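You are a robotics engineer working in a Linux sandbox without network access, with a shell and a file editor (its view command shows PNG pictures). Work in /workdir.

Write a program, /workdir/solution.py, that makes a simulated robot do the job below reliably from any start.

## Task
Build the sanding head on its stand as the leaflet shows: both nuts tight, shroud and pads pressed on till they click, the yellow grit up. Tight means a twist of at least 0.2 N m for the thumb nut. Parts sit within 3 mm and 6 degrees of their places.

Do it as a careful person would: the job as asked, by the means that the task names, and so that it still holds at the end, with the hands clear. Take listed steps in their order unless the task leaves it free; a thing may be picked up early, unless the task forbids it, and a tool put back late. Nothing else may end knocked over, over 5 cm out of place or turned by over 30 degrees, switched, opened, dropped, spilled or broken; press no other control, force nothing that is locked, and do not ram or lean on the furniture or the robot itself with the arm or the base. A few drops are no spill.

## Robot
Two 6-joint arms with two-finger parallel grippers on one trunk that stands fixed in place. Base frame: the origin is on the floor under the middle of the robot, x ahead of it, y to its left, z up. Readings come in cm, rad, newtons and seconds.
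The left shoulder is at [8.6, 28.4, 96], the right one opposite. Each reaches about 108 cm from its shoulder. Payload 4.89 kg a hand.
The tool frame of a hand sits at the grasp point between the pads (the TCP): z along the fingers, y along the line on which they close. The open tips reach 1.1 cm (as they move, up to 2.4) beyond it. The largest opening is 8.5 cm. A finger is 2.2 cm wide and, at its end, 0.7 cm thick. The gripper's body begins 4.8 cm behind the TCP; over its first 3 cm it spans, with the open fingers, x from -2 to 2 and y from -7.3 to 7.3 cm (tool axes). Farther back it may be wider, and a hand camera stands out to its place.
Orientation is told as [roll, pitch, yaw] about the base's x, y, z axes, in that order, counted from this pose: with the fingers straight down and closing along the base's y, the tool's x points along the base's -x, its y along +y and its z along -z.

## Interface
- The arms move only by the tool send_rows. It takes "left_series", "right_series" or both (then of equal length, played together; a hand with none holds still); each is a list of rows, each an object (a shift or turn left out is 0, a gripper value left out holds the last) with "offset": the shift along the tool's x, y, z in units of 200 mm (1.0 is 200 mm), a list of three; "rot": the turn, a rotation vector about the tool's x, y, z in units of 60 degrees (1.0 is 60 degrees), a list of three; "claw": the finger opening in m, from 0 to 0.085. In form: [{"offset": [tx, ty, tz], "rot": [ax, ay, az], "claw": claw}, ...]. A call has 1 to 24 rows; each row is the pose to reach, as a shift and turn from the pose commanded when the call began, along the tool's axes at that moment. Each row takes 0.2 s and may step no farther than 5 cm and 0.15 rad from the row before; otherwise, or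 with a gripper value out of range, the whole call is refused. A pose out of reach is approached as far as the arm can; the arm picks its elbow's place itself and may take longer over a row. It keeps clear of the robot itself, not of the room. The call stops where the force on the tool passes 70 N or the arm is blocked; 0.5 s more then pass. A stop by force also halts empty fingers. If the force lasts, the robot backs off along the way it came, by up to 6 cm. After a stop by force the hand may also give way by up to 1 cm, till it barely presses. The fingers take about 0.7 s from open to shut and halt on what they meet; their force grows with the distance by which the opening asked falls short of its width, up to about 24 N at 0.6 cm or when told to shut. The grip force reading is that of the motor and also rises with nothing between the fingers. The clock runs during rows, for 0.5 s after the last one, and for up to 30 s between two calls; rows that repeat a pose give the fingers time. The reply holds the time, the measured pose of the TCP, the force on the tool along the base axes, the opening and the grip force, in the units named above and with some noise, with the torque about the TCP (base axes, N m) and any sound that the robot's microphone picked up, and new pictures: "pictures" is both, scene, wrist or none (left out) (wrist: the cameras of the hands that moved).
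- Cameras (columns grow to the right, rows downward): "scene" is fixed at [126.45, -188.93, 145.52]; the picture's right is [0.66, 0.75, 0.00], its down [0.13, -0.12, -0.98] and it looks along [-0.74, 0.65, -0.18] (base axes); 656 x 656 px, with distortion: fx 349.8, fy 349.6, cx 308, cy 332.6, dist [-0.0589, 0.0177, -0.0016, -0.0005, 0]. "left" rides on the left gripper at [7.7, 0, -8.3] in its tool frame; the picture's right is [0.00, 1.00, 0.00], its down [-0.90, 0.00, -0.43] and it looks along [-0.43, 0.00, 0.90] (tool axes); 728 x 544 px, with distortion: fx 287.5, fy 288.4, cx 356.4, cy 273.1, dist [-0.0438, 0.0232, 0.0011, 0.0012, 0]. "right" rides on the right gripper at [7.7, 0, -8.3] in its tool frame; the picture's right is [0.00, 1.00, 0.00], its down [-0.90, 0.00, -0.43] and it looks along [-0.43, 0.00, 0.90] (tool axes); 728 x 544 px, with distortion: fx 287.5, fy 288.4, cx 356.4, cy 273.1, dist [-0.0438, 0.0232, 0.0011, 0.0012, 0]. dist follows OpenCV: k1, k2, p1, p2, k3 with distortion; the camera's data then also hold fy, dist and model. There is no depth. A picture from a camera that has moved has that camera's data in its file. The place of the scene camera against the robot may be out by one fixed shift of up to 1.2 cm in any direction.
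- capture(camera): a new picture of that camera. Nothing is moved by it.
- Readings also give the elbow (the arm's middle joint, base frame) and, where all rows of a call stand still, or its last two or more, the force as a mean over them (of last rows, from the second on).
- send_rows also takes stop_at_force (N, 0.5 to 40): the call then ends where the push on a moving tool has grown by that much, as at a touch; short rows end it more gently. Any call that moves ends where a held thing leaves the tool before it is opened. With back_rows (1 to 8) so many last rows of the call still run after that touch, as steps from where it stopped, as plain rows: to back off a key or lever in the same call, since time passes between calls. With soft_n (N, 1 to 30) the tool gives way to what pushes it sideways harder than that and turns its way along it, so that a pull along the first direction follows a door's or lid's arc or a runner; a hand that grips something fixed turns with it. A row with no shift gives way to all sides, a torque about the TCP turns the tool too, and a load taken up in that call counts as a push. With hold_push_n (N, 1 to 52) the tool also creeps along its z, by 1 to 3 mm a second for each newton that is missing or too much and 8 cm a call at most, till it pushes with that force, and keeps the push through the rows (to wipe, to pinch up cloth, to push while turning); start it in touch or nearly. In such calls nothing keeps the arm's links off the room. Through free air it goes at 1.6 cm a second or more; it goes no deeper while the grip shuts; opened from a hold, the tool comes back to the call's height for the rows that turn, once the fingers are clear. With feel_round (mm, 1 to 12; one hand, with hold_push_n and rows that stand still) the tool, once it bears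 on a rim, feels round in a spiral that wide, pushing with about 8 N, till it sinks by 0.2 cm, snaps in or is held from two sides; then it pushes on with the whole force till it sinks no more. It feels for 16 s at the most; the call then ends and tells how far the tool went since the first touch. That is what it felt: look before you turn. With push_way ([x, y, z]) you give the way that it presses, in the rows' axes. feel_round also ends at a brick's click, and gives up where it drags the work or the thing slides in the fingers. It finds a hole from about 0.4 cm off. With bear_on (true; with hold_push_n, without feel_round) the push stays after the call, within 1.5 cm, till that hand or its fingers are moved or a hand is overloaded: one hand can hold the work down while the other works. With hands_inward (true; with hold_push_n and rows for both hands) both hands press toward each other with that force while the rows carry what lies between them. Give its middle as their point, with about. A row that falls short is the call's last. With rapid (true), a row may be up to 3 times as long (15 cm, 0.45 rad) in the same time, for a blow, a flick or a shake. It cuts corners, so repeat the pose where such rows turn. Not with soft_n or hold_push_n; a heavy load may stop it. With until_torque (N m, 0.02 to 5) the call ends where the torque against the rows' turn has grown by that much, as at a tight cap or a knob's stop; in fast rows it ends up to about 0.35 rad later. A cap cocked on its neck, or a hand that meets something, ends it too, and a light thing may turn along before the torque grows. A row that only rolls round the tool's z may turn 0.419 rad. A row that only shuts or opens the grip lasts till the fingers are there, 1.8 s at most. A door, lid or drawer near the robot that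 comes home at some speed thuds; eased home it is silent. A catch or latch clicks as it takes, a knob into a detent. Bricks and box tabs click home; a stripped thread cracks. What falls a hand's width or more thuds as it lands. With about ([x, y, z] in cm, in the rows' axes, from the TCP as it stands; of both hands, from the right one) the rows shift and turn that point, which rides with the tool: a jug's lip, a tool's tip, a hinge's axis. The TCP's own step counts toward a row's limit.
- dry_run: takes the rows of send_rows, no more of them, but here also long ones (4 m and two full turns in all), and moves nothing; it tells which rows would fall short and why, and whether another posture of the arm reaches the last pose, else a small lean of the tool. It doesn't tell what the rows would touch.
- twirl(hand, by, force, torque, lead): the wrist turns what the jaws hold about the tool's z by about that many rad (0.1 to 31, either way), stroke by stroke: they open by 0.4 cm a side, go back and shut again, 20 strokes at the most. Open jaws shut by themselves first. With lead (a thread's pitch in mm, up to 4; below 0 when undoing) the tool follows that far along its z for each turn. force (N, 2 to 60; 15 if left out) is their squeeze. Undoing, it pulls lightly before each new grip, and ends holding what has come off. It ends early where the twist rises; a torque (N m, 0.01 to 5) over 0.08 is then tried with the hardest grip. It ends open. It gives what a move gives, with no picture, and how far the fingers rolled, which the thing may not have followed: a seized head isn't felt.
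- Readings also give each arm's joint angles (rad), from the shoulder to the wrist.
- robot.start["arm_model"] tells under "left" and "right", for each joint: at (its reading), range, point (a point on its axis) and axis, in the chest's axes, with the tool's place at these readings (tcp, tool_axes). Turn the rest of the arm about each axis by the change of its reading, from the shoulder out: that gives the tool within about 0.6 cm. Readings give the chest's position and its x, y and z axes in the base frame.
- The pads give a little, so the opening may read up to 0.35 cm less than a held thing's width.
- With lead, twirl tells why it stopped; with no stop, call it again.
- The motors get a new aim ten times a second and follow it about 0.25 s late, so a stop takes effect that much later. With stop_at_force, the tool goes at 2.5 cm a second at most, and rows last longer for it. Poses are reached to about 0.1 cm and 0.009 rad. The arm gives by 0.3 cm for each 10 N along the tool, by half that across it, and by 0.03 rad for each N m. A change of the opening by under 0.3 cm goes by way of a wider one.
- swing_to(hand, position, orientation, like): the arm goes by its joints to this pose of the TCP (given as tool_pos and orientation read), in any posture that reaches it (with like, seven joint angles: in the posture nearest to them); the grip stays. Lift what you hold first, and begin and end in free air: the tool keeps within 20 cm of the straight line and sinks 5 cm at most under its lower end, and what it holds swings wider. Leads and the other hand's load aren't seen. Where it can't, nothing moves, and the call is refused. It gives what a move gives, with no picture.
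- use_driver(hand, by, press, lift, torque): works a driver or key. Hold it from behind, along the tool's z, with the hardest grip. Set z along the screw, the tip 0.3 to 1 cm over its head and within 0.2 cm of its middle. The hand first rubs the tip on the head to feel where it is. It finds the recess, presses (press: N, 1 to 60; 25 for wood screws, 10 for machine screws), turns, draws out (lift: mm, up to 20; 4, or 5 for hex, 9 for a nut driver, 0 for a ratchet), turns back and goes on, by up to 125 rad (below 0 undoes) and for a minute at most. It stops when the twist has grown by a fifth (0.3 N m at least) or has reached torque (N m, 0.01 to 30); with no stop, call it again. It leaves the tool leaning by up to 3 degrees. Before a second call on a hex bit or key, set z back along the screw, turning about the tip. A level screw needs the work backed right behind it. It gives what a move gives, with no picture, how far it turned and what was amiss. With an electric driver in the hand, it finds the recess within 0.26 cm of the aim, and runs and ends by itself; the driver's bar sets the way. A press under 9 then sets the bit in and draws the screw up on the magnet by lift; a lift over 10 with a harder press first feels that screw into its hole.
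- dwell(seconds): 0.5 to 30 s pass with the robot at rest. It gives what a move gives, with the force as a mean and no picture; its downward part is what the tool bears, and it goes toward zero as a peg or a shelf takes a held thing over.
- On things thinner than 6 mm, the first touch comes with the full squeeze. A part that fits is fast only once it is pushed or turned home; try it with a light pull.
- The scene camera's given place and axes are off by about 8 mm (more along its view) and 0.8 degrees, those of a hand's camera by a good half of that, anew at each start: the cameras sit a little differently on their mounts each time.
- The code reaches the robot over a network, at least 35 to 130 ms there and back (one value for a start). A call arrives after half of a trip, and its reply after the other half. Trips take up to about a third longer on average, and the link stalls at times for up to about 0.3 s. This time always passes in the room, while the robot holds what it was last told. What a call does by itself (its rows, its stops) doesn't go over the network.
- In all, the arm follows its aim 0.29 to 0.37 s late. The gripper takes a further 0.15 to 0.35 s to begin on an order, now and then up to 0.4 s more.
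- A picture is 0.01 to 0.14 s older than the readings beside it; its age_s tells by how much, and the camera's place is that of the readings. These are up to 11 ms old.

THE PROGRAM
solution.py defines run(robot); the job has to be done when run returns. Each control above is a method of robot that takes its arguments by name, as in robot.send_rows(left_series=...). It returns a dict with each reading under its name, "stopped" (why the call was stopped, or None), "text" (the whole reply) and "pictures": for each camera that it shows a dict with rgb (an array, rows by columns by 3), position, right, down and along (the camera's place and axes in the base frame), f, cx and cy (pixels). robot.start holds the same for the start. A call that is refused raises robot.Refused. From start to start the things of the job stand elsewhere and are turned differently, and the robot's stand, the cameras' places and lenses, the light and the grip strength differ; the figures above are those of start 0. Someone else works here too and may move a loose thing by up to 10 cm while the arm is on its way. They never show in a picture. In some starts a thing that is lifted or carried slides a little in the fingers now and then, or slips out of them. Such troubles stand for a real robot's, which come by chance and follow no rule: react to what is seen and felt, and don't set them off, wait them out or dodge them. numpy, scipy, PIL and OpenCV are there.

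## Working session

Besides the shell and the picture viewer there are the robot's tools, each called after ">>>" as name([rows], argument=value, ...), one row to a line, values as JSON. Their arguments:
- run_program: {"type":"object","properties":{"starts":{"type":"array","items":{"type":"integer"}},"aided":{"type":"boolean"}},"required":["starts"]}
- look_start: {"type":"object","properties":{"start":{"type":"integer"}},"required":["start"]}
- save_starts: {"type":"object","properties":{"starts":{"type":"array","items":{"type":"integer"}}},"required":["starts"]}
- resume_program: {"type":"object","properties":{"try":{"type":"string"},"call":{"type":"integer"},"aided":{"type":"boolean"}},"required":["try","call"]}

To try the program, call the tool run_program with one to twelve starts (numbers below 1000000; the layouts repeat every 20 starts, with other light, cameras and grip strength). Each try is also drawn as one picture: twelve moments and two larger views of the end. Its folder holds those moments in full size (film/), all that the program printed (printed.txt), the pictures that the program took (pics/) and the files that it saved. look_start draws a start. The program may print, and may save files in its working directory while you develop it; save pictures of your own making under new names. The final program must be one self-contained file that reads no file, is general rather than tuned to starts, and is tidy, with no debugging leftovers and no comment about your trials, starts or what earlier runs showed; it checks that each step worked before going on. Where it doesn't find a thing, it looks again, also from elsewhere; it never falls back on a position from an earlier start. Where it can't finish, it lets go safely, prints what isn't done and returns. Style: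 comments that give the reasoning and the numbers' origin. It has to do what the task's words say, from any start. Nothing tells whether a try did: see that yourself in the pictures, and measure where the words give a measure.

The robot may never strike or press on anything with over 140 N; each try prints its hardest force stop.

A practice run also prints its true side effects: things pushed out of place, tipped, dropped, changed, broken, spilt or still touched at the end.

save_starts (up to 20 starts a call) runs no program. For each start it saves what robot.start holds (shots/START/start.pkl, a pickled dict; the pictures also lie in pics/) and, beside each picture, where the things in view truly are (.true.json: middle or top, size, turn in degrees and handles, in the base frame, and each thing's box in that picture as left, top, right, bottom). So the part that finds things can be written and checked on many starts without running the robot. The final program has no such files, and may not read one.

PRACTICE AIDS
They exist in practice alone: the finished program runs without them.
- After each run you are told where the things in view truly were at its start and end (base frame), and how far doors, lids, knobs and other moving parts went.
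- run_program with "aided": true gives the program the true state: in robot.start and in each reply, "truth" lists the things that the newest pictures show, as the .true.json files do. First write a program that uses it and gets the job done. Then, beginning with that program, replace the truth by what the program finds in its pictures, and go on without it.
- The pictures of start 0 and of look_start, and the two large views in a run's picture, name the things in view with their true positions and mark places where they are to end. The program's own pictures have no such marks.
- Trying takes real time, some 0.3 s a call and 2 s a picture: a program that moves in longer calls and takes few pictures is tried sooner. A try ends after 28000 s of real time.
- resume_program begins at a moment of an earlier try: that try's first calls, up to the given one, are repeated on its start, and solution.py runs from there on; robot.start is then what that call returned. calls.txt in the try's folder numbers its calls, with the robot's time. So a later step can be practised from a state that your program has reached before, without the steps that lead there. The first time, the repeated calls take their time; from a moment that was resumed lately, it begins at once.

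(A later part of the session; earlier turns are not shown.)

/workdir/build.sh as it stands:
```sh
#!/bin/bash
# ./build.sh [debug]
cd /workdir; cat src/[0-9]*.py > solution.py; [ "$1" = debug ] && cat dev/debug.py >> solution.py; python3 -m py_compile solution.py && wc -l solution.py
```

```bash
cd /workdir; cat src/10_geometry.py src/20_shapes.py; cat dev/debug.py
```

```text
import collections
import contextlib
import functools
import itertools

import cv2
import numpy as np
from scipy import ndimage
from scipy.spatial.transform import Rotation

# ----------------------------------------------------------------------------------------------
# Geometry. Lengths are cm and angles rad; a pose is a 4 x 4 matrix.
# ----------------------------------------------------------------------------------------------

UP = np.array([0.0, 0.0, 1.0])
FINGERS_DOWN = np.diag([-1.0, 1.0, -1.0])  # the tool's axes at the orientation [0, 0, 0]
HANDS = ("left", "right")


def unit(v):
    return np.asarray(v, float) / (np.linalg.norm(v) + 1e-12)


def turn(vector):
    return cv2.Rodrigues(np.asarray(vector, float))[0]


def turn_vector(matrix):
    return Rotation.from_matrix(matrix[:3, :3]).as_rotvec()


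def pose(rotation=np.eye(3), place=(0, 0, 0)):
    result = np.eye(4)
    result[:3, :3], result[:3, 3] = rotation, place
    return result


def shift(x, y, z):
    return pose(place=(x, y, z))


def spin(angle):
    return pose(turn(UP * angle))


def inverse(a):
    return pose(a[:3, :3].T, -a[:3, :3].T @ a[:3, 3])


def carry(a, points):
    return np.asarray(points, float) @ a[:3, :3].T + a[:3, 3]


def moved(a, by):
    return pose(a[:3, :3], a[:3, 3] + by)


def nudged(a, step):
    """The pose after a shift step[:3] and a turn step[3:], both in its own axes."""
    return a @ pose(turn(step[3:]), step[:3])


def angle_between(a, b):
    return float(np.arccos(np.clip(unit(a) @ unit(b), -1, 1)))


def turn_onto(a, b):
    """The shortest turn that takes the direction a to b."""
    axis = np.cross(a, b)
    if np.linalg.norm(axis) < 1e-9:
        axis = np.cross(a, [0.6, 0.8, 0.01])
    return turn(unit(axis) * angle_between(a, b))


def heading(a):
    return float(np.arctan2(a[1, 0], a[0, 0]))


def lean(a):
    return angle_between(a[:3, 2], UP)


def gap_between(a, b):
    """Distance and angle between two poses."""
    return np.linalg.norm(a[:3, 3] - b[:3, 3]), np.linalg.norm(turn_vector(a[:3, :3].T @ b[:3, :3]))


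def between(a, b, part):
    rotation = a[:3, :3] @ turn(part * turn_vector(a[:3, :3].T @ b[:3, :3]))
    return pose(rotation, a[:3, 3] + part * (b[:3, 3] - a[:3, 3]))


class Box:
    """It lies between two corners, in axes that are turned about z by `angle`."""

    def __init__(self, low, high, angle=0.0):
        self.low, self.high, self.axes = np.array(low, float), np.array(high, float), turn(UP * angle)

    def span(self, origins, ways, grow):
        """Where rays enter and leave the solid, which is grown by `grow` all round."""
        origins, ways = origins @ self.axes, ways @ self.axes
        ways = np.where(np.abs(ways) < 1e-9, 1e-9, ways)
        a, b = (self.low - grow - origins) / ways, (self.high + grow - origins) / ways
        return np.minimum(a, b).max(1), np.maximum(a, b).min(1)

    def distance(self, points):
        out = np.abs(points @ self.axes - (self.low + self.high) / 2) - (self.high - self.low) / 2
        return np.linalg.norm(np.maximum(out, 0), axis=-1) + np.minimum(out.max(-1), 0)

    def surface(self, pitch):
        axes = [np.linspace(a, b, int(np.ceil((b - a) / pitch)) + 1) for a, b in zip(self.low, self.high)]
        grid = np.stack(np.meshgrid(*axes), -1).reshape(-1, 3) @ self.axes.T
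        return grid[self.distance(grid) > -1e-6]


class Cylinder:
    """Its axis is parallel to z and passes through (x, 0)."""

    def __init__(self, radius, bottom, top, x=0.0):
        self.radius, self.bottom, self.top, self.axis = radius, bottom, top, np.array([x, 0.0])

    def span(self, origins, ways, grow):
        o, w = origins[:, :2] - self.axis, ways[:, :2]
        a, b = (w * w).sum(1) + 1e-12, (o * w).sum(1)
        square = b * b - a * ((o * o).sum(1) - (self.radius + grow) ** 2)
        root = np.where(square > 0, np.sqrt(np.abs(square)), -1e3)
        rise = np.where(np.abs(ways[:, 2]) < 1e-9, 1e-9, ways[:, 2])
        low, high = (self.bottom - grow - origins[:, 2]) / rise, (self.top + grow - origins[:, 2]) / rise
        return (np.maximum((-b - root) / a, np.minimum(low, high)),
                np.minimum((-b + root) / a, np.maximum(low, high)))

    def distance(self, points):
        side = np.linalg.norm(points[..., :2] - self.axis, axis=-1) - self.radius
        end = np.maximum(self.bottom - points[..., 2], points[..., 2] - self.top)
        return np.hypot(np.maximum(side, 0), np.maximum(end, 0)) + np.minimum(np.maximum(side, end), 0)

    def surface(self, pitch):
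        angles = np.linspace(0, 2 * np.pi, 4 * int(np.ceil(1.6 * self.radius / pitch) + 1), endpoint=False)
        heights = np.linspace(self.bottom, self.top, int(np.ceil((self.top - self.bottom) / pitch)) + 1)
        return np.array([[self.axis[0] + self.radius * np.cos(a), self.radius * np.sin(a), z]
                         for a in angles for z in heights])


# ----------------------------------------------------------------------------------------------
# The things of the job. Outer sizes are those of the kit; the details were measured in close-up
# pictures. Each shape has its origin under its middle and z up, as it sits in the finished head.
# ----------------------------------------------------------------------------------------------

def slab(length, width, bottom, top):
    return Box((-length / 2, -width / 2, bottom), (length / 2, width / 2, top))


def both(radius, bottom, top, x):
    return [Cylinder(radius, bottom, top, side * x) for side in (1, -1)]


def line_samples(a, b, pitch, faces):
    """Rows of point, direction, the normals of the two faces that meet there, and the length stood for."""
    length = np.linalg.norm(b - a)
    count = max(2, int(round(length / pitch)))
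    points = a + (np.arange(count)[:, None] + 0.5) / count * (b - a)
    return np.c_[points, np.tile(np.r_[unit(b - a), np.ravel(faces), length / count], (count, 1))]


def edge_samples(solid, pitch, hollow=False):
    if isinstance(solid, Box):
        corners = np.array(list(itertools.product(*zip(solid.low, solid.high))))
        return [line_samples(solid.axes @ a, solid.axes @ b, pitch, (solid.axes * np.where(a == solid.low, -1, 1)).T[a == b])
                for a, b in itertools.combinations(corners, 2) if (a != b).sum() == 1]
    length = 2 * np.pi * solid.radius
    count = max(12, int(round(length / pitch)))
    angles = np.arange(count) * 2 * np.pi / count
    radial = np.c_[np.cos(angles), np.sin(angles), np.zeros(count)]
    return [np.c_[np.r_[solid.axis, z] + solid.radius * radial, np.cross(UP, radial), -radial if hollow else radial,
                  np.tile(np.r_[end, length / count], (count, 1))] for z, end in ((solid.bottom, -UP), (solid.top, UP))]


class Shape:
    """Solids with their colours, and the holes through them.

    `round` shapes look alike however they are turned about z, the others after half a turn.
    `either_way` shapes are the same upside down. `marks` are the colours to search it by.
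    """

    def __init__(self, name, coloured, holes=(), pitch=0.5, bevel=0.0, round=False, either_way=False, hull=None,
                 marks=None):
        self.name, self.holes, self.pitch, self.bevel = name, list(holes), pitch, bevel
        self.round, self.either_way = round, either_way
        self.solids = [solid for _, solids in coloured for solid in solids]
        self.colours = [colour for colour, solids in coloured for _ in solids]
        self.hull, self.marks = hull or self.solids, marks or self.colours
        self.skin = np.vstack([solid.surface(2 * pitch) for solid in self.hull])
        self.height = self.skin[:, 2].max()
        self.middle = (self.skin.min(0) + self.skin.max(0)) / 2
        self.reach = np.linalg.norm(self.skin - self.middle, axis=1).max()
        self.edges = np.vstack([samples for solid in self.solids + self.holes
                                for samples in edge_samples(solid, pitch, solid in self.holes)])

    def core(self):
        """Points spread through the shape's material."""
        points = np.vstack([solid.surface(self.pitch) for solid, colour in zip(self.solids, self.colours)
                            if colour in self.marks])
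        points = points[np.random.default_rng(0).permutation(len(points))[:80]]
        return points if self.holes and self.round else self.middle + 0.9 * (points - self.middle)

    def halo(self, rotation):
        """Points that ring the turned shape as it is seen from above, a little way off it."""
        points = np.random.default_rng(0).uniform(self.skin.min(0) - 2, self.skin.max(0) + 2, (3000, 3))
        points = points[np.abs(self.distance(points) - 0.9 - 0.04 * self.reach) < 0.3]
        upward = np.tile(rotation[2], (len(points), 1))
        spans = [solid.span(points, upward, 0.6) for solid in self.hull]
        return points[~np.any([leave > enter for enter, leave in spans], axis=0)][:60]

    def outline(self, eye):
        """The edges that show from `eye`, as rows of point, direction, length and weight.

        A rounded edge shows a little inside the sharp one. Creases between two lit faces are
        blurred by their rounding and count less than contours; at a grazing face they are left out.
        """
        samples = [self.edges]
        for solid in self.solids:
            if isinstance(solid, Cylinder) and solid.top - solid.bottom > 0.6:
                way = eye[:2] - solid.axis
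                if np.hypot(*way) > 1.5 * solid.radius:
                    half = np.arccos(solid.radius / np.hypot(*way))
                    for angle in np.arctan2(way[1], way[0]) + np.array([half, -half]):
                        radial = np.array([np.cos(angle), np.sin(angle), 0])
                        foot = np.r_[solid.axis, 0] + solid.radius * radial
                        samples.append(line_samples(foot + UP * solid.bottom, foot + UP * solid.top, self.pitch,
                                                    (radial, np.zeros(3))))
        samples = np.vstack(samples)
        points, along, first, second, lengths = np.split(samples[~self.hides(samples[:, :3], eye, -0.02)],
                                                         (3, 6, 9, 12), axis=1)
        across = np.cross(along, eye - points)
        across /= np.linalg.norm(across, axis=1, keepdims=True) + 1e-9
        sight, corner = np.cross(across, along), first + second
        facing = np.minimum((first * sight).sum(1), (second * sight).sum(1))[:, None]
        across *= np.sign((across * corner).sum(1, keepdims=True))
        points = points + self.bevel * (np.where(facing > 0.01, corner / np.sqrt(2), across) - corner)
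        weights = np.where(facing > 0.01, 0.3, 1)
        return np.c_[points, along, lengths, weights][(facing[:, 0] <= 0.01) | (facing[:, 0] > 0.25)]

    def hides(self, points, eye, grow):
        """Which points the shape hides from `eye` (all in its own frame)."""
        ways = eye - points
        hidden = np.zeros(len(points), bool)
        bores = [hole.span(points, ways, 0.03) for hole in self.holes]
        for solid in self.solids:
            enter, leave = solid.span(points, ways, grow)
            enter, leave = np.maximum(enter, 0), np.minimum(leave, 1)
            blocked = leave > enter
            for bore_enter, bore_leave in bores:
                blocked &= (bore_enter > enter) | (bore_leave < leave)
            hidden |= blocked
        return hidden

    def cast(self, eye, rays):
        """For each ray from `eye`: how far along it the shape is met, and which solid (-1 for none)."""
        origins = np.broadcast_to(eye, rays.shape)
        depth, met = np.full(len(rays), np.inf), np.full(len(rays), -1)
        bores = [hole.span(origins, rays, 0.01) for hole in self.holes]
        for index, solid in enumerate(self.solids):
            enter, leave = solid.span(origins, rays, 0)
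            for bore_enter, bore_leave in bores:
                enter = np.where((bore_enter <= enter) & (enter < bore_leave), bore_leave, enter)
            nearer = (0 < enter) & (enter < leave) & (enter < depth)
            depth[nearer], met[nearer] = enter[nearer], index
        return depth, met

    def distance(self, points):
        return np.min([solid.distance(points) for solid in self.hull], axis=0)


STUD = 6.5  # from the head's axis to each stud
STAND = Shape("stand", [("slate", [slab(17, 10, 0, 1.2)]),
                        ("metal", [Cylinder(3.2, 1.2, 4)] + both(0.39, 4, 4.9, 1.8))], bevel=0.15, marks=["slate"])
PLATE = Shape("adapter plate", [("metal", [slab(16, 5, 0, 1.2)] + both(0.38, 1.2, 5.7, STUD))],
              both(0.45, 0, 1.2, 1.8))
BUFFER = Shape("rubber buffer", [("orange", [Cylinder(1.1, 0, 2.2)])], [Cylinder(0.46, 0, 2.2)],
               pitch=0.2, round=True, either_way=True)
MOTOR = Shape("air motor", [("dark", [slab(16, 3.6, 1.8, 2.6), Cylinder(2.88, 0, 7.25)]),
                            ("metal", [Cylinder(2.66, 7.25, 7.8), Cylinder(0.8, 7.8, 9.85),
                                       slab(1.25, 0.5, 9.85, 10.8)])], both(0.49, 1.8, 2.6, STUD))
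NUT = Shape("thumb nut", [("brass", [Cylinder(1.28, 0.55, 1.6), Cylinder(0.85, 0, 0.55)])], [Cylinder(0.43, 0, 1.6)],
            pitch=0.2, round=True)
BLADES = [Box((1.18, -0.08, 0.2), (2.27, 0.08, 1.3), angle) for angle in np.arange(12) * np.pi / 6]
FAN = Shape("dust fan", [("metal", [Cylinder(2.27, 0, 0.2), Cylinder(1.18, 0.2, 1.3), *BLADES])],
            [Cylinder(0.85, 0, 1.3)], pitch=0.35, round=True, hull=[Cylinder(2.28, 0, 1.3)])
SHROUD = Shape("dust shroud", [("navy", [Cylinder(2.98, 0, 2.6)])], [Cylinder(2.74, 0, 2.6)],
               pitch=0.35, round=True, either_way=True)
BACKING = Shape("backing pad", [("red", [slab(10, 5.8, 0, 1.15)]), ("dark", [slab(10, 5.8, 1.15, 1.5)])])
ABRASIVE = Shape("abrasive pad", [("metal", [slab(9.8, 5.6, 0, 0.9)]), ("yellow", [slab(10, 5.8, 0.9, 1.0)])])

BOARD_THICKNESS = 1.2
BOARD = Shape("board", [("wood", [slab(58, 26, -BOARD_THICKNESS, 0)])], pitch=2)  # in the stand's first pose
BOARD_WITH_MARGIN = Shape("board", [("wood", [slab(58.6, 26.6, -BOARD_THICKNESS, 0)])], pitch=2)
# The leaflet is an A3 card that leans back on a prop; its origin is the middle of its lower edge.
LEAFLET_LEAN = pose(turn([np.radians(60), 0, 0]), (0, 0, 0.6))  # from the bench's top
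LEAFLET = Shape("leaflet", [("paper", [Box((-21, 0, -0.1), (21, 29.7, 0))])], pitch=1.5,
                hull=[Box((-21, 0, -0.7), (21, 30, 0)), Box((-21, 8, -8), (21, 26, 0))])
LEAFLET_ANYWHERE = Shape("leaflet", [("paper", [Box((-45, 0, -8), (45, 30, 0))])], pitch=4)  # shunned till it is found
LEAFLET_FOOT = Shape("leaflet", [("paper", [Box((-21, 0, -0.1), (21, 5, 0))])], pitch=1.0)  # the part seen against wood


def tip_reach(opening):
    """How far the fingertips reach beyond the TCP: they swing on 5.75 cm links, 1.1 cm when fully open."""
    return np.sqrt(5.75 ** 2 - (opening / 2 - 0.55) ** 2) - 3.3


def hand_at(opening):
    return hand_shape(round(float(opening), 1))


@functools.lru_cache(maxsize=None)
def hand_shape(opening):
    """The gripper in its tool frame, measured in side views from the other hand's camera."""
    inner, tip = opening / 2, tip_reach(opening)
    solids = [Box((-1.5, -2.4, -6.3), (1.5, 2.4, -4.8)), Box((-2.0, -4.2, -10), (2.0, 4.2, -6.3)),
              Cylinder(3.9, -20, -10), Box((3, -1.5, -12.5), (9.7, 1.5, -8.45)), Box((-5.6, -1.5, -12), (-3, 1.5, -8.2))]
    knuckle = (inner + 2.5, tip - 5.0)
    middle = (0.5 * knuckle[0] + 3.1, tip - 7.2)
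    for depth, y0, y1, z0, z1 in ((1.1, inner, inner + 0.7, tip - 3.8, tip),
                                  (0.8, inner + 0.7, inner + 1.35, tip - 3.8, tip - 0.6),
                                  (1.4, inner, inner + 1.6, tip - 5.9, tip - 3.7),
                                  (0.9, inner + 1.6, knuckle[0] + 0.65, tip - 6, tip - 4.35),
                                  (1.95, min(inner, 0.5 * inner + 0.4), inner + 1.2, -7.7, tip - 5.3),
                                  (0.9, inner + 1.2, max(middle[0], knuckle[0]) + 0.8, tip - 7.6, tip - 6),
                                  (0.9, 2, 7.0, tip - 10.2, tip - 7.6)):
        solids += [Box((-depth, y0, z0), (depth, y1, z1)), Box((-depth, -y1, z0), (depth, -y0, z1))]
    return Shape("hand", [("dark", solids)], pitch=0.9)


class Thing:
    """A shape with its pose in the base frame."""

    def __init__(self, shape, at, quality=1.0):
        self.shape, self.at, self.quality = shape, at, quality

    @property
    def middle(self):
        return carry(self.at, self.shape.middle)

    def turned(self, rotation, by=(0, 0, 0)):
        """Its pose after a turn about its middle and a shift, both in the base axes."""
        return pose(rotation, self.middle - rotation @ self.middle + by) @ self.at

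    def distance(self, points):
        return self.shape.distance(carry(inverse(self.at), points))


# ---- development hooks (never in the final file) ----
import pickle, time, traceback, builtins
np.set_printoptions(precision=2, suppress=True, linewidth=200)
_LOG = open('log.txt', 'w'); _S = dict(job=None, n=0, truth=[], t0=time.time())
def log(*a):
    job = _S['job']; t = max(arm.reading['clock'] for arm in job.arms) if job else 0
    builtins.print('%6.1f %4.0f' % (t, time.process_time()), *a, file=_LOG, flush=True)
def print(*a):
    log('>>', *a)
    if not str(a[0]).startswith('done'): builtins.print('%.0f' % max(arm.reading['clock'] for arm in _S['job'].arms), *a)
def _err(thing):
    ts = [t for t in _S['truth'] if t['name'] == thing.shape.name.replace('stand', 'wrist stand')]
    if not ts: return ''
    mid = thing.middle
    t = min(ts, key=lambda t: np.linalg.norm(mid - t['centre']))
    return 'ERR %s tilt %.1f/%s yaw %.1f/%s' % (mid - t['centre'], np.degrees(lean(thing.at)), t['tilt'], np.degrees(heading(thing.at)), t['yaw'])
def _wrap(cls, name, after=None, before=None):
    f = getattr(cls, name)
    def g(self, *a, **k):
        if before: before(self, *a, **k)
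        r = f(self, *a, **k)
        if after: after(self, r, *a, **k)
        return r
    setattr(cls, name, g)
def _look(self):
    r = self.robot.capture(camera=self.hand); _S['truth'] = r.get('truth') or []
    v = View(self.camera, r['pictures'][self.hand], self.opening); _S['n'] += 1; v.n = _S['n']
    pic = dict(r['pictures'][self.hand]); pic['rgb'] = cv2.imencode('.png', pic['rgb'])[1]
    job = _S['job']; b = job.bench
    state = [(t.shape.name, t.at.copy(), t in b.head) for t in b.things()] if b else []
    pickle.dump(dict(pic=pic, hand=self.hand, gap=self.opening, truth=_S['truth'], cor=self.camera.correction.copy(), mount=self.camera.mount, hues=list(self.camera.wood_hues), state=state, held=self.held and (self.held.shape.name, self.held.at.copy())), open('v%03d.pkl' % v.n, 'wb'))
    return v
Arm.look = _look
def _sent(self, r, tools, openings=None, **o):
    _S['calls'] = _S.get('calls', 0) + 1
    if o or r or self.reading.get('heard'):
        log('    ', self.hand[0], len(tools), o or '', 'err', (self.measured - tools[-1])[:3, 3], 'z %.2f' % self.measured[2, 3], 'F', self.read('force'), 'T', self.read('wrist_torque'), 'gap', self.opening, (r or '')[:90].replace('stopped in row', 'STOP').replace('the force on the tool changed by as much as was asked', 'force'), self.reading.get('heard') or '')
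_wrap(Arm, 'send', _sent)
_wrap(Job, '__init__', lambda s, r, *a: _S.update(job=s))
_wrap(Job, 'survey', lambda s, r: [log('stand', _err(s.bench.stand), [a.camera.correction for a in s.arms])] + [log('  ', p.shape.name, '%.2f' % p.quality, carry(inverse(s.bench.board.at), p.middle), '%.0f' % np.degrees(lean(p.at))) for p in s.bench.loose])
_wrap(Bench, 'confirm', lambda s, r, p, v: log('  confirm', p.shape.name, r, '%.2f' % p.quality, [getattr(x, 'n', 0) for x in v], _err(p)))
_wrap(Bench, 'take_stock', lambda s, r, v: log('  stock', len(v), 'missing', [m.name for m in s.missing()]))
_wrap(Bench, 'measure_head', lambda s, r, v, *a: log('  head', r, [getattr(x, 'n', 0) for x in v], ' | '.join(t.shape.name[-5:] + ' ' + _err(t)[4:].split(' tilt')[0] for t in s.head if t.shape in (STAND, PLATE, MOTOR, BACKING))))
_wrap(Planner, 'best_grip', lambda s, r, p, st, *a: log('  grip', p.shape.name, 'straight' if st else 'pitched', r and (r[0].hand, 'lean %.0f yaw %.0f' % (180 - np.degrees(lean(r[1])), np.degrees(heading(r[1]))))))
def _hold(s, r, view, carried):
    h = s.arm.held; T = Thing(h.shape, view.tool @ h.at)
    free, = adjust([T], [view], (0.5, 0.1, 0.5, 0.01, 0.2, 0.02), (3, 2, 2, 2), axes=view.tool[:3, :3])
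    log('  hold', view.n, h.shape.name, carried, 'q %.2f' % h.quality, 'mid', h.middle, 'axis', h.at[:2, 2] * 57.3, 'free', carry(inverse(view.tool), free.middle) - h.middle, (view.tool[:3, :3].T @ free.at[:3, 2])[:2] * 57.3, _err(T))
_wrap(Job, 'see_hold', _hold)
_wrap(Job, 'inspect', lambda s, r, step, p, rest: log('  inspected', p.shape.name, (p.at - s.seat(step))[:3, 3], _err(p)))
for _n in ('take', 'insert', 'set_down', 'recover', 'tighten', 'press', 'line_up', 'lift', 'take_stock'):
    _wrap(Job, _n, before=lambda s, *a, _n=_n, **k: log(_n))
_run = run
def run(robot):
    try: _run(robot)
    except Exception: log(traceback.format_exc()); raise
    job = _S['job']; builtins.print('END', 'undone', len(job.undone), 'clock %.0f cpu %.0f calls %d pics %d' % (max(arm.reading['clock'] for arm in job.arms), time.process_time(), _S['calls'], _S['n']))
```

```bash
cd /workdir; cat src/30_vision.py
```

```text
# ----------------------------------------------------------------------------------------------
# Pictures: colours, edges, and fitting shapes to them
# ----------------------------------------------------------------------------------------------

TINTS = ("wood", "metal", "dark", "slate", "navy", "yellow", "brass", "orange", "red", "glare", "unknown")
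UNKNOWN = TINTS.index("unknown")
# How well each tint in a picture suits a surface of some colour; shade and glare shift them.
SUITS = {"metal": {"metal": 1, "glare": 1, "dark": 0.7, "slate": 0.5, "unknown": 0.4}, "dark": {"dark": 1, "metal": 0.3},
         "brass": {"brass": 1, "glare": 0.9, "yellow": 0.6}, "yellow": {"yellow": 1, "glare": 0.5},
         "orange": {"orange": 1, "red": 0.4}, "red": {"red": 1, "dark": 0.6}, "slate": {"slate": 1}, "navy": {"navy": 1},
         "paper": {**dict.fromkeys(TINTS[1:], 0.4), "metal": 1, "glare": 1}}


def suitability(*colours):
    return np.array([max(SUITS[colour].get(tint, 0) for colour in colours) for tint in TINTS], np.float32)


def camera_pose(picture):
    axes = np.c_[picture["right"], picture["down"], picture["along"]]
    return pose(Rotation.from_matrix(axes).as_matrix(), picture["position"])


class Camera:
    """A hand's camera: its mount as given, and what is learnt about its true seat and its colour cast."""

    def __init__(self, picture, tool):
        self.mount = inverse(tool) @ camera_pose(picture)
        self.correction = np.zeros(6)
        self.wood_hues = []


class View:
    """A picture with the state of the hand that took it."""

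    def __init__(self, camera, picture, opening):
        self.camera, self.picture, self.hand = camera, picture, hand_at(opening)
        self.given = camera_pose(picture)
        self.tool = self.given @ inverse(camera.mount)
        self.smooth = cv2.GaussianBlur(picture["rgb"].astype(np.float32), (0, 0), 0.7)
        self.size = np.array(self.smooth.shape[1::-1])
        self.tints = self._classify()
        self.covered = self.mask([Thing(self.hand, self.tool)], 15)  # the camera's mount may be off by 0.7 cm

    @property
    def at(self):
        return nudged(self.given, self.camera.correction)

    def ridges(self):
        """The strength of edges, for normals in eight directions, less that of edges across them."""
        right, down = (cv2.Sobel(self.smooth, cv2.CV_32F, *order, scale=1 / 8) for order in ((1, 0), (0, 1)))
        slopes = np.array([np.linalg.norm(np.cos(a) * right + np.sin(a) * down, axis=2) for a in np.arange(8) * np.pi / 8])
        strength = np.sqrt(np.clip(slopes - np.roll(slopes, 4, axis=0), 0, 25) / 25)
        return np.array([255 * cv2.GaussianBlur(layer, (0, 0), 0.8) for layer in strength], np.uint8)

    def _classify(self):
        """Each pixel's tint, from its log colour ratios against those of the bench's wood.

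        That takes out the light and the camera's cast. Against wood, grey lies at (-0.1, 0.26),
        slate at (-0.18, 0.37), navy at (-0.1, 0.6), grit at (0.07, -0.27), brass at (0.15, -0.75),
        the buffers' orange at (0.4, -0.65) and the pad's red at (0.6, 0).
        """
        light = np.log(self.smooth + 8)
        hue = light[..., ::2] - light[..., 1:2]
        # The wood is the warmest hue that fills a good part of the picture; floor and paper are cooler.
        sample = hue[::3, ::3].reshape(-1, 2)
        counts, reds, blues = np.histogram2d(*sample.T, bins=(50, 80), range=((-0.1, 0.4), (-0.8, 0)))
        counts = ndimage.uniform_filter(ndimage.gaussian_filter(counts, 1), 7) * 49 / len(sample)
        peaks = np.argwhere((counts == ndimage.maximum_filter(counts, 11)) & (counts >= min(0.06, counts.max())))
        peak = peaks[peaks[:, 1].argmin()]
        self.camera.wood_hues.append((reds[peak[0]] + 0.005, blues[peak[1]] + 0.005))
        red, blue = np.moveaxis(hue - np.median(self.camera.wood_hues, axis=0), -1, 0)
        wood = (np.abs(red) < 0.04) & (np.abs(blue) < 0.08)
        bright = light[..., 1] - np.median(light[..., 1][wood] if wood.any() else light[..., 1])
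        warmth, strength = np.degrees(np.arctan2(red, -blue)), np.hypot(red, blue)
        rules = {"glare": self.smooth[..., :2].min(2) > 246, "red": (red > 0.2) & (warmth > 55),
                 "orange": (strength > 0.25) & (warmth > 19) & (warmth <= 55),
                 "brass": blue < -0.4, "yellow": blue < -0.15, "navy": blue > 0.46,
                 "slate": (blue > 0.3) & (red < -0.14), "dark": (bright < -0.55) & (blue > 0.08) | (bright < -1.2),
                 "metal": blue > 0.09}
        tints = np.select(list(rules.values()), [TINTS.index(name) for name in rules], 0).astype(np.uint8)
        # Beyond the bench's outline, bare metal can't be told from the grey floor.
        bench = np.zeros_like(tints)
        top = cv2.findNonZero(cv2.morphologyEx((wood & (bright > -0.6)).astype(np.uint8), cv2.MORPH_OPEN, np.ones((9, 9))))
        if top is not None:
            cv2.fillConvexPoly(bench, cv2.convexHull(top), 1)
        tints[(bench == 0) & (tints == TINTS.index("metal"))] = UNKNOWN
        return tints

    def mask(self, things, border):
        """The pixels that these things cover, and `border` more all round."""
        mask = np.zeros(self.tints.shape, np.uint8)
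        for thing in things:
            for solid in thing.shape.hull:
                pixels, local = self.project(carry(thing.at, solid.surface(2 * thing.shape.pitch)))
                pixels = pixels[(local[:, 2] > 2) & (np.abs(pixels) < 2000).all(1)]
                if len(pixels) > 2:
                    cv2.fillConvexPoly(mask, cv2.convexHull(pixels.astype(np.int32)), 1)
        return cv2.dilate(mask, np.ones((2 * border + 1, 2 * border + 1), np.uint8)) > 0

    def project(self, points):
        """Pixels of these points, and the points in the camera's frame."""
        local = carry(inverse(self.at), points)
        depth = np.maximum(local[:, 2], 0.1)
        x, y = local[:, 0] / depth, local[:, 1] / depth
        k1, k2, p1, p2, k3 = self.picture["dist"]
        r2 = np.minimum(x * x + y * y, 3.0)  # the lens's formula doesn't hold far outside the picture
        gain = 1 + r2 * (k1 + r2 * (k2 + r2 * k3))
        column = self.picture["f"] * (x * gain + 2 * p1 * x * y + p2 * (r2 + 2 * x * x)) + self.picture["cx"]
        row = self.picture["fy"] * (y * gain + p1 * (r2 + 2 * y * y) + 2 * p2 * x * y) + self.picture["cy"]
        return np.c_[column, row], local

    def rays(self, pixels):
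        picture = self.picture
        matrix = np.array([[picture["f"], 0, picture["cx"]], [0, picture["fy"], picture["cy"]], [0, 0, 1]])
        flat = cv2.undistortPoints(pixels[:, None].astype(float), matrix, np.array(picture["dist"]))[:, 0]
        return np.c_[flat, np.ones(len(flat))] @ self.at[:3, :3].T

    def lookup(self, image, pixels):
        column, row = np.moveaxis(np.clip(np.rint(pixels), 0, self.size - 1).astype(int), -1, 0)
        return image[row, column]

    def frames(self, pixels, local):
        return (local[:, 2] > 3) & (pixels > 2).all(1) & (pixels < self.size - 3).all(1)

    def shows(self, points, others=()):
        """Which points are in the picture and hidden neither by the hand nor by the other things."""
        pixels, local = self.project(points)
        seen = self.frames(pixels, local)
        eye = self.at[:3, 3]
        for thing in [Thing(self.hand, self.tool), *others]:
            if thing.shape is self.hand:
                test, grow = seen & self.lookup(self.covered, pixels), 0.1
            else:
                ways, offset = points - eye, thing.middle - eye
                aside = np.linalg.norm(np.cross(ways, offset), axis=1) / np.linalg.norm(ways, axis=1)
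                test, grow = seen & (aside < thing.shape.reach), -0.04
            if test.any():
                back = inverse(thing.at)
                seen[test] = ~thing.shape.hides(carry(back, points[test]), carry(back, eye), grow)
        return seen


class Edges:
    """The edges of a thing that one view shows, each sample with the nearest fitting edge in the picture."""

    def __init__(self, view, thing, others):
        self.view, self.shape = view, thing.shape
        samples = thing.shape.outline(carry(inverse(thing.at), view.at[:3, 3]))
        self.samples = samples[view.shows(carry(thing.at, samples[:, :3]), others)]
        self.suits = suitability(*thing.shape.colours)

    def match(self, at, radius):
        """Search `radius` pixels to either side of each sample."""
        view, points = self.view, self.samples[:, :3]
        pixels = view.project(carry(at, points))[0]
        along = (view.project(carry(at, points + 0.01 * self.samples[:, 3:6]))[0] - pixels) / 0.01
        stretch = np.linalg.norm(along, axis=1) + 1e-9
        along /= stretch[:, None]
        self.normals = np.c_[-along[:, 1], along[:, 0]]
        self.lengths = np.minimum(stretch * self.samples[:, 6], 8) * self.samples[:, 7]
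        steps = np.arange(-radius - 1, radius + 1.01, 0.5)
        probes = pixels[:, None] + steps[:, None] * self.normals[:, None]
        profile = sum(cv2.remap(view.smooth, (probes + k * along[:, None]).astype(np.float32), None, cv2.INTER_CUBIC,
                                borderMode=cv2.BORDER_REPLICATE) for k in (-1, 0, 1)) / 3
        slope = np.linalg.norm(profile[:, 2:] - profile[:, :-2], axis=2)
        before, peak, after = slope[:, :-2], slope[:, 1:-1], slope[:, 2:]
        # An edge of the thing has the thing's colour on one side at least. Beyond a slope of 20 grey
        # levels a pixel, a stronger edge is no likelier the right one; under 3 it is grain.
        sides = [self.suits[view.lookup(view.tints, probes[:, 2:-2] + k * self.normals[:, None])] for k in (-2, 2)]
        merit = ((peak >= before) & (peak > after) & (peak > 3)) * np.minimum(peak, 20) * (0.15 + np.maximum(*sides))
        best = np.arange(len(points)), (merit * np.exp(-(steps[2:-2] / radius) ** 2)).argmax(1)
        self.offsets = steps[2:-2][best[1]] + 0.25 * (before[best] - after[best]) / np.minimum(
            before[best] - 2 * peak[best] + after[best], -1e-6)
        self.trust = np.minimum(merit[best] / 12, 1)
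        self.offsets[self.trust == 0] = 0
        self.targets = pixels + self.offsets[:, None] * self.normals

    def errors(self, at):
        """Errors in pixels, and their slopes by a shift of each point, in the camera's axes."""
        pixels, local = self.view.project(carry(at, self.samples[:, :3]))
        slopes = np.c_[self.normals, -(self.normals * local[:, :2]).sum(1) / local[:, 2]]
        return ((pixels - self.targets) * self.normals).sum(1), slopes * self.view.picture["f"] / local[:, 2:], local


# How far a fit may move a thing from where it began: standard deviations of shift and turn.
FREE = (3, 3, 3, 0.5, 0.5, 0.5)
SLIDING = (3, 3, 1e-3, 1e-4, 1e-4, 0.5)
COARSE, FINE = (12, 9, 7, 5, 4, 3, 2, 2), (5, 3, 2, 2)


def adjust(things, views, slack, radii, others=(), axes=np.eye(3), cameras=()):
    """Fit the things' poses, and the mounts of `cameras`, to the edges in the views.

    `slack` holds in `axes` and about each thing's middle. Returns the fitted things.
    """
    fitted = [Thing(thing.shape, thing.at) for thing in things]
    spread = np.r_[np.broadcast_to(slack, (len(things), 6)).ravel(),
                   np.tile((0.6, 0.6, 0.6, 0.01, 0.01, 0.01), len(cameras))]
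    state = np.r_[np.zeros(6 * len(things)), np.ravel([camera.correction for camera in cameras])]
    for index, radius in enumerate(radii):
        if index % 3 == 0:
            edges = [(i, Edges(view, thing, [*others, *fitted[:i], *fitted[i + 1:]]))
                     for i, thing in enumerate(fitted) for view in views]
            edges = [(i, edge) for i, edge in edges if len(edge.samples) > 3]
        for i, edge in edges:
            edge.match(fitted[i].at, radius)
        for _ in range(2):
            normal, pull = np.diag(spread ** -2.0), -state / spread ** 2
            for i, edge in edges:
                errors, slopes, local = edge.errors(fitted[i].at)
                push = slopes @ edge.view.at[:3, :3].T @ axes
                arm = (carry(fitted[i].at, edge.samples[:, :3]) - fitted[i].middle) @ axes
                jacobian = np.zeros((len(errors), len(state)))
                jacobian[:, 6 * i:6 * i + 6] = np.c_[push, np.cross(arm, push)]
                if edge.view.camera in cameras:
                    first = 6 * (len(things) + cameras.index(edge.view.camera))
                    jacobian[:, first:first + 6] = -np.c_[slopes, np.cross(local, slopes)]
                # Each 8 pixels of edge count as one measurement, good to a quarter of the search radius.
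                weights = edge.trust * edge.lengths / 8 / ((radius / 4) ** 2 + errors ** 2)
                normal += jacobian.T @ (jacobian * weights[:, None])
                pull -= jacobian.T @ (weights * errors)
            step = np.linalg.solve(normal, pull)
            state += step
            for i, thing in enumerate(fitted):
                thing.at = thing.turned(turn(axes @ step[6 * i + 3:6 * i + 6]), axes @ step[6 * i:6 * i + 3])
            for i, camera in enumerate(cameras, len(things)):
                camera.correction = state[6 * i:6 * i + 6].copy()
    return fitted


def scan(thing, views, spread, others=(), axes=np.eye(3), tries=1500):
    """Search all round a rough pose for the one that lays the thing's edges best on those in the views.

    The edge fit alone would hang on the nearest edge. Poses are drawn within `spread`, and then
    ever more closely about the best of them.
    """
    random, seen = np.random.default_rng(0), []
    for view in views:
        edges = Edges(view, thing, others)
        if len(edges.samples) > 3:
            edges.match(thing.at, 2)
            picks = random.choice(len(edges.lengths), 90, p=edges.lengths / edges.lengths.sum())
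            layers = np.rint(np.arctan2(*edges.normals[picks].T[::-1]) * 8 / np.pi).astype(int) % 8
            suits = 0.15 + cv2.dilate(edges.suits[view.tints], np.ones((5, 5)))
            seen.append((view, carry(thing.at, edges.samples[picks, :3]) - thing.middle, layers, suits))
    best = np.zeros((1, 6))
    for part in (1, 0.45, 0.2, 0.08):
        steps = np.vstack([best, best[random.integers(len(best), size=tries)]
                           + part * random.uniform(-1, 1, (tries, 6)) * spread])
        turns = Rotation.from_rotvec(steps[:, 3:] @ axes.T).as_matrix()
        scores = np.zeros(len(steps))
        for view, arms, layers, suits in seen:
            points = arms @ turns.transpose(0, 2, 1) + (thing.middle + steps[:, :3] @ axes.T)[:, None]
            pixels = np.clip(np.rint(view.project(points.reshape(-1, 3))[0]), 0, view.size - 1).astype(int)
            columns, rows = pixels.T.reshape(2, len(steps), -1)
            scores += (view.ridges[layers, rows, columns] * suits[rows, columns]).sum(1)
        best = steps[np.argsort(-scores, kind="stable")[:20]]
    return Thing(thing.shape, thing.turned(turn(axes @ best[0, 3:]), axes @ best[0, :3]))


def colour_agreement(view, thing, others):
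    """The share of the thing's pixels that have its colours, less a part of the share around it that do."""
    corners = view.project(carry(thing.at, thing.shape.skin))[0]
    border = 4 + 0.04 * np.ptp(corners, axis=0).max()
    low, high = np.maximum(corners.min(0) - border, 0), np.minimum(corners.max(0) + border, view.size - 1)
    pixels = np.stack(np.meshgrid(*np.linspace(low, high, 36).T), -1).reshape(-1, 2)
    back, rays = inverse(thing.at), view.rays(pixels)
    depth, solid = thing.shape.cast(carry(back, view.at[:3, 3]), rays @ back[:3, :3].T)
    inside = solid >= 0
    if not inside.any():
        return 0.0
    around = ndimage.binary_dilation(inside.reshape(36, 36), iterations=3).ravel() & ~inside
    depth[~inside] = depth[inside].max() + 3
    seen = view.shows(view.at[:3, 3] + rays * depth[:, None], others)
    tints = view.lookup(view.tints, pixels)
    table = np.array([suitability(colour) for colour in thing.shape.colours])
    inside, around = inside & seen & (tints != UNKNOWN), around & seen & (tints != UNKNOWN)
    spill = table.max(0)[tints[around]].sum() / (around.sum() + 1)
    return table[solid[inside], tints[inside]].sum() / (inside.sum() + 1) - 0.4 * spill


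def agreement(thing, views, others=()):
    """How well the views bear out that the thing is there: 0 to 1, from its edges and its colours."""
    total, score = 0.0, 0.0
    for view in views:
        edges = Edges(view, thing, others)
        if len(edges.samples) > 3:
            edges.match(thing.at, 2)
            found = np.sqrt(edges.trust) * np.exp(-(edges.offsets / 1.5) ** 2)
            found *= max(colour_agreement(view, thing, others), 0)
            total, score = total + edges.lengths.sum(), score + found @ edges.lengths
    return score / (total + 20)  # a few pixels of edge prove little


def best_views(thing, views, others=(), count=4):
    """The views that show most of the thing, and from differing sides."""
    points = carry(thing.at, thing.shape.core)
    sights = np.array([view.at[:3, 3] - thing.middle for view in views])
    worth = np.array([view.shows(points, others).mean() ** 2 for view in views]) / np.linalg.norm(sights, axis=1)
    chosen = []
    while len(chosen) < count and worth.max() > 0:
        best = worth.argmax()
        chosen.append(views[best])
        worth *= [min(0.3 + angle_between(sight, sights[best]), 1) for sight in sights]
        worth[best] = 0
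    return chosen


class Grid:
    """A block of space as voxels, each with the pixel at which each view would show it."""

    def __init__(self, views, frame, low, high, pitch):
        self.views, self.frame, self.low, self.pitch = views, frame, np.array(low, float), pitch
        self.counts = np.ceil((np.array(high) - self.low) / pitch).astype(int) + 1
        self.cells = np.indices(self.counts).reshape(3, -1).T
        points, self.pixels = carry(frame, self.low + pitch * self.cells), []
        for view in views:
            pixels, local = view.project(points)
            self.pixels.append(np.where(view.frames(pixels, local), np.rint(pixels) @ (1, view.size[0]), 0).astype(np.int32))

    def poll(self, colours, others):
        """For each voxel, how many views show one of the colours there, and how many have a say.

        Pixels that the hand covers have none, nor have those that a known thing accounts for.
        """
        votes, seen = np.zeros((2, len(self.cells)), np.float32)
        for view, pixels in zip(self.views, self.pixels):
            free = ~view.covered.ravel()
            for thing in others:
                taken = np.flatnonzero(view.mask([thing], 3))
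                free[taken[suitability(*thing.shape.colours)[view.tints.flat[taken]] > 0]] = False
            free[0] = False  # stands for all that is outside the picture
            votes += (suitability(*colours)[view.tints].ravel() * free)[pixels]
            seen += free[pixels]
        return votes, seen

    def propose(self, shape, turns, levels, others=()):
        """Poses at which the shape's volume has its colours in the views, and its surroundings don't.

        It is tried in each of `turns`, standing on each of the heights `levels`. The result has a
        list of guesses for each likely place, the likeliest first.
        """
        votes, seen = self.poll(shape.marks, others)
        columns = (votes > 0.55 * (seen + 0.15)).reshape(self.counts).any(2)
        columns = ndimage.maximum_filter(columns, 2 * int(min(shape.reach, 3) / self.pitch) + 1).ravel()
        strides = np.array([self.counts[1] * self.counts[2], self.counts[2], 1])

        def share(cells, offsets):
            spots = np.clip(cells[:, None] + offsets, 0, self.counts - 1) @ strides
            return votes[spots].sum(1) / (seen[spots].sum(1) + 0.15 * len(offsets))

        found = []
        for rotation in turns:
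            inner, outer = (np.rint((points - shape.middle) @ rotation.T / self.pitch).astype(int)
                            for points in (shape.core, shape.halo(rotation)))
            rise = -((shape.skin - shape.middle) @ rotation.T)[:, 2].min()
            for level in levels:
                layer = min(int(round((level + rise - self.low[2]) / self.pitch)), self.counts[2] - 1)
                cells = self.cells[layer::self.counts[2]][columns]
                cells = cells[share(cells, inner[::8]) > 0.35]
                scores = share(cells, inner) - share(cells, outer)
                found += [(scores[i], rotation, self.low + self.pitch * cells[i])
                          for i in np.argsort(-scores)[:100] if scores[i] > 0.15]
        places = []
        for score, rotation, middle in sorted(found, key=lambda item: -item[0]):
            near = [place for place in places if np.linalg.norm(place[0][2] - middle) < 1.5 + 0.6 * shape.reach]
            if not near:
                places.append([(score, rotation, middle)])
                continue
            # At each place, the best two headings for each way up are worth a fit.
            rivals = [turned for _, turned, _ in near[0] if abs(turned[2, 2] - rotation[2, 2]) < 0.1]
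            if len(rivals) < 2 and all(np.trace(turned.T @ rotation) < 2.8 for turned in rivals):
                near[0].append((score, rotation, middle))
        return [[Thing(shape, self.frame @ pose(rotation, middle - rotation @ shape.middle), score)
                 for score, rotation, middle in place] for place in places]


def rest_turns(shape):
    """The ways in which a part may lie: upright, on its side or upside down, at headings 15 degrees apart."""
    headings = [turn(UP * angle) for angle in np.arange(24) * np.pi / 12]
    on_end = headings[:1 if shape.round else 12]
    turns = on_end + [heading @ turn([np.pi / 2, 0, 0]) for heading in headings[:12 if shape.either_way else 24]]
    if shape.round:  # short enough to lean steeply on the board's edge
        turns += [heading @ turn([np.pi / 4, 0, 0]) for heading in headings[::2]]
    return turns if shape.either_way else turns + [heading @ turn([np.pi, 0, 0]) for heading in on_end]


def best_of(things):
    return max(things, key=lambda thing: thing.quality, default=None)


def rated(thing, views, others):
    shown = max((view.shows(carry(thing.at, thing.shape.core), others).mean() for view in views), default=0)
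    thing.quality = agreement(thing, views, others) * min(1.4 * shown, 1)
    return thing


def settle(guess, views, others, slack=FREE, axes=np.eye(3)):
    """Fit one thing from a guess, and rate the result."""
    # The search begins as wide as a guess may be off, but not so wide that it meets the far side's edge.
    thing, = adjust([guess], views, slack, np.geomspace(np.clip(1.5 * guess.shape.reach, 3, 10), 2, 7), others, axes)
    return rated(thing, views, others)


def recognise(guess, views, others, spread=(1, 1, 0.8, 0.3, 0.3, 0.27), slack=FREE, axes=np.eye(3)):
    """Fit one thing from a rough guess: directly, and by way of a scan."""
    views = best_views(guess, views, others, 3)
    direct = settle(guess, views, others, slack, axes)
    scanned, = adjust([scan(guess, views, spread, others, axes)], views, slack, FINE, others, axes)
    # Where the two are as good, the direct fit has the better claim: it has stayed nearer to the guess.
    return scanned if rated(scanned, views, others).quality > 1.04 * direct.quality else direct
```

```bash
cd /workdir; cat src/35_bench.py; cat dev/lib.py; ./build.sh debug
```

```text
# ----------------------------------------------------------------------------------------------
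# What is known about the bench
# ----------------------------------------------------------------------------------------------

# Listed by how sure their colours are, so that the sure ones can hide or rule out the others.
KIT = (ABRASIVE, SHROUD, BUFFER, BUFFER, NUT, NUT, MOTOR, PLATE, BACKING, FAN)
# Right fits mostly agree to 0.5 or more with their pictures, wrong ones to 0.3 at the most.
SURE, LIKELY = 0.5, 0.33


def find_stand(views):
    """The stand anywhere within reach, on a bench of any usual height, or None."""
    grid = Grid(views, np.eye(4), (20, -60, 60), (110, 60, 96), 1.0)
    places = grid.propose(STAND, rest_turns(STAND)[:12], np.arange(62, 90, 2))
    stand = best_of(settle(guess, views, [], (5, 5, 5, 1e-4, 1e-4, 0.5)) for place in places[:4] for guess in place)
    if stand is None or stand.quality < 0.2:  # the cameras aren't calibrated yet
        return None
    if stand.at[:2, 1] @ stand.at[:2, 3] < 0:  # let its y point away from the robot
        stand.at = stand.at @ spin(np.pi)
    return stand


class Bench:
    """The stand on its board, the leaflet behind it, the loose parts and those already fitted."""

    def __init__(self, stand):
        self.stand, self.board = stand, Thing(BOARD, stand.at)
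        self.height = stand.at[2, 3] - BOARD_THICKNESS
        self.leaflet, self.loose, self.fitted = None, [], []

    @property
    def head(self):
        return [self.stand, *self.fitted]

    def things(self, but=None):
        return [thing for thing in (*self.head, self.leaflet, *self.loose) if thing and thing is not but]

    def locate_leaflet(self, views):
        grid = Grid(views, self.board.at, (-48, 5, -2), (48, 45, 6), 0.7)
        turns = [turn(UP * angle) @ LEAFLET_LEAN[:3, :3] for angle in np.radians(np.arange(-24, 25, 4))]
        foot = self.height + LEAFLET_LEAN[2, 3]
        places = grid.propose(LEAFLET_FOOT, turns, [foot - self.board.at[2, 3]])
        # Its foot tells little about where along its length it stands, so several places are tried.
        guesses = [guess.at @ shift(x, 0, 0) for place in places[:2] for guess in place for x in (-4, 0, 4)]
        fits = [recognise(Thing(LEAFLET, moved(at, UP * (foot - at[2, 3]))), views, [], (3, 3, 0, 0, 0, 0.08), SLIDING)
                for at in guesses]
        return best_of(fit for fit in fits if fit.quality > LIKELY)

    def possible(self, thing, others):
        """Whether the thing neither sinks into anything nor floats; the abrasive pad lies 0.8 cm up on risers."""
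        points = carry(thing.at, np.vstack([thing.shape.skin, thing.shape.middle]))
        gap = min(points[:, 2].min() - self.height, *(other.distance(points).min() for other in (self.board, *others)))
        apart = all(np.linalg.norm(other.middle - thing.middle) > 1 for other in others if other.shape is thing.shape)
        return apart and -0.5 < gap < (1.3 if thing.shape is ABRASIVE else 0.6)

    def flattened(self, thing, views, others):
        """The thing lying flat on the bench, the board or the risers, if that explains the views as well."""
        if thing.shape.either_way and thing.at[2, 2] < 0:
            thing.at = thing.at @ pose(turn([np.pi, 0, 0]), UP * thing.shape.height)
        axis = thing.at[:3, 2] * np.sign(thing.at[2, 2])
        if axis[2] < 0.93:
            return thing
        flat = Thing(thing.shape, thing.turned(turn_onto(axis, UP)))
        bottom = carry(flat.at, flat.shape.skin)[:, 2].min()
        levels = self.height + BOARD_THICKNESS + np.array([-BOARD_THICKNESS, 0, 0.8][:3 if flat.shape is ABRASIVE else 2])
        flat.at = moved(flat.at, UP * (levels[np.abs(levels - bottom).argmin()] - bottom))
        flat = recognise(flat, views, others, (0.5, 0.5, 0, 0, 0, 0.27), SLIDING)
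        return flat if flat.quality > 0.9 * thing.quality and self.possible(flat, others) else thing

    def search(self, shape, grid, views, levels):
        """The best fit for one more part of this shape, or None."""
        others, fits, guesses = self.things(), [], []
        places = [place for place in grid.propose(shape, rest_turns(shape), levels, others)
                  if all(other.distance(place[0].middle[None])[0] > -0.3 for other in others)]
        for place in places[:16]:
            shown = best_views(place[0], views, others, 2)
            for guess in place:
                guess.quality *= sum(colour_agreement(view, guess, others) for view in shown)
            guesses += place
        for guess in sorted(guesses, key=lambda guess: -guess.quality)[:12]:
            # A sure fit ends the search, but the other ways up at its place still get their turn.
            if not fits or best_of(fits).quality < SURE or best_of(fits).distance(guess.middle[None])[0] < 0.5:
                fit = recognise(guess, views, others)
                if fit.quality > 0.25:
                    fits.append(self.flattened(fit, views, others))
                fits = [fit for fit in fits if fit.quality > LIKELY and self.possible(fit, others)]
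        return best_of(fits)

    def missing(self):
        shapes = list(KIT)
        for thing in self.fitted + self.loose:
            shapes.remove(thing.shape)
        return shapes

    def take_stock(self, views):
        """Strike off the parts that the views show to be gone, and search them for all that are missing."""
        for part in list(self.loose):
            others = self.things(but=part)
            shown = [view for view in views if view.shows(carry(part.at, part.shape.core), others).mean() > 0.8]
            if shown and max(agreement(part, [view], others) for view in shown) < 0.2:
                self.loose.remove(part)
        # A part that has fallen may also lie somewhere on the head.
        top = max(thing.at[2, 3] + thing.shape.height for thing in self.head) - self.board.at[2, 3]
        for low, high, levels in (((-52, -26, -2), (50, 30, 13), (-BOARD_THICKNESS, 0, 1)),
                                  ((-14, -11, 0), (14, 11, top + 11), np.arange(1.2, top + 0.5))):
            grid = Grid(views, self.board.at, low, high, 0.5) if self.missing() else None
            for shape in self.missing():
                part = self.search(shape, grid, views, levels)
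                if part:
                    self.loose.append(part)

    def confirm(self, part, views):
        """Refit a loose part in close views. Tells whether the last of them still shows it there."""
        others = self.things(but=part)
        fit = recognise(part, views, others, (0.8, 0.8, 0.4, 0.15, 0.15, 0.27), (1, 1, 0.4, 0.15, 0.15, 0.3))
        fit = self.flattened(fit, views, others)
        there = min(fit.quality, agreement(fit, views[-1:], others) + 0.05) > LIKELY
        if there:
            part.at, part.quality = fit.at, fit.quality
        return there

    def measure_head(self, views, held=()):
        """Refit the stand and the parts on it, which have play. Tells whether the stand was seen there."""
        others = [self.leaflet, *self.loose, *held]
        there = agreement(self.stand, views, others + self.fitted) > 0.25
        if not there:
            stand = recognise(self.stand, views, others + self.fitted, (1.5, 1.5, 0, 0, 0, 0.2), SLIDING)
            there = stand.quality > LIKELY
            if not there:
                return False
            self.move_head(stand.at)
        for thing, fit in zip(self.head, adjust(self.head, views, (0.1, 0.1, 1e-3, 1e-4, 1e-4, 0.02), FINE, others)):
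            thing.at = fit.at
        return True

    def move_head(self, at):
        motion = at @ inverse(self.stand.at)
        for thing in self.head:
            thing.at = motion @ thing.at
import glob, pickle, json, os, sys, time
for _f in sorted(glob.glob('/workdir/src/[1-9]*.py')):
    exec(compile(open(_f).read(), _f, 'exec'))
np.set_printoptions(precision=3, suppress=True, linewidth=170)
BYNAME = {s.name: s for s in (PLATE, BUFFER, MOTOR, NUT, FAN, SHROUD, BACKING, ABRASIVE)}
BYNAME['wrist stand'] = STAND
def load(f): return pickle.load(open(f, 'rb'))
def true_thing(t):
    """upright things only"""
    s = BYNAME.get(t['name'])
    if s is None or t['tilt']: return None
    return Thing(s, pose(turn(UP * np.radians(t['yaw'])), [*t['centre'][:2], t['foot_top_z'][0]]))
def tool_of(r, h): return pose(Rotation.from_euler('xyz', r[h + '_orientation']).as_matrix() @ FINGERS_DOWN, r[h + '_tool_pos'])
def cameras_of(st): return {h: Camera(st['pictures'][h], tool_of(st, h)) for h in HANDS}
def start_views(st, cams): return [View(cams[h], st['pictures'][h], st[h + '_finger_gap']) for h in HANDS]
def draw(view, things, k=1, others=(), colour=(0, 0, 255)):
    im = cv2.resize(view.picture['rgb'][:, :, ::-1], None, fx=k, fy=k, interpolation=cv2.INTER_CUBIC)
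    for t in things:
        e = Edges(view, t, [o for o in list(things) + list(others) if o is not t])
        for a in view.project(carry(t.at, e.samples[:, :3]))[0]: cv2.circle(im, tuple(np.round((a + .5) * k - .5).astype(int)), 1 if k < 3 else 2, colour, -1)
    return im
def crop(view, thing, size=220, others=(), extra=()):
    q = view.project(carry(thing.at, thing.shape.skin))[0]; c = (q.min(0) + q.max(0)) / 2; r = np.ptp(q, axis=0).max() / 2 + 8; k = size / (2 * r)
    M = np.array([[k, 0, size / 2 - k * c[0]], [0, k, size / 2 - k * c[1]]])
    im = cv2.warpAffine(view.picture['rgb'][:, :, ::-1], M, (size, size), flags=cv2.INTER_CUBIC)
    for t in [thing, *extra]:
        e = Edges(view, t, [o for o in others if o is not t])
        for a in view.project(carry(t.at, e.samples[:, :3]))[0]: cv2.circle(im, tuple(np.round(M @ np.r_[a, 1]).astype(int)), 1, (0, 0, 255) if t is thing else (0, 255, 0), -1)
    return im
def tile(ims, cols, name='/workdir/pics/g.png'):
    ims = list(ims)
    while len(ims) % cols: ims.append(ims[0] * 0)
    cv2.imwrite(name, np.vstack([np.hstack(ims[i:i + cols]) for i in range(0, len(ims), cols)]))
PAL = np.array([(110,160,190),(220,220,220),(30,30,30),(160,110,70),(200,0,0),(0,255,255),(0,160,200),(0,110,255),(0,0,220),(255,150,255)], np.uint8)
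def truth_of(n):
    T = {}
    for c in ('scene', 'left', 'right'):
        for t in json.load(open(f'/workdir/shots/{n % 20}/pics/000_{c}.true.json'))['things']: T[(t['name'], tuple(t['centre']))] = t
    return list(T.values())
1888 solution.py
```

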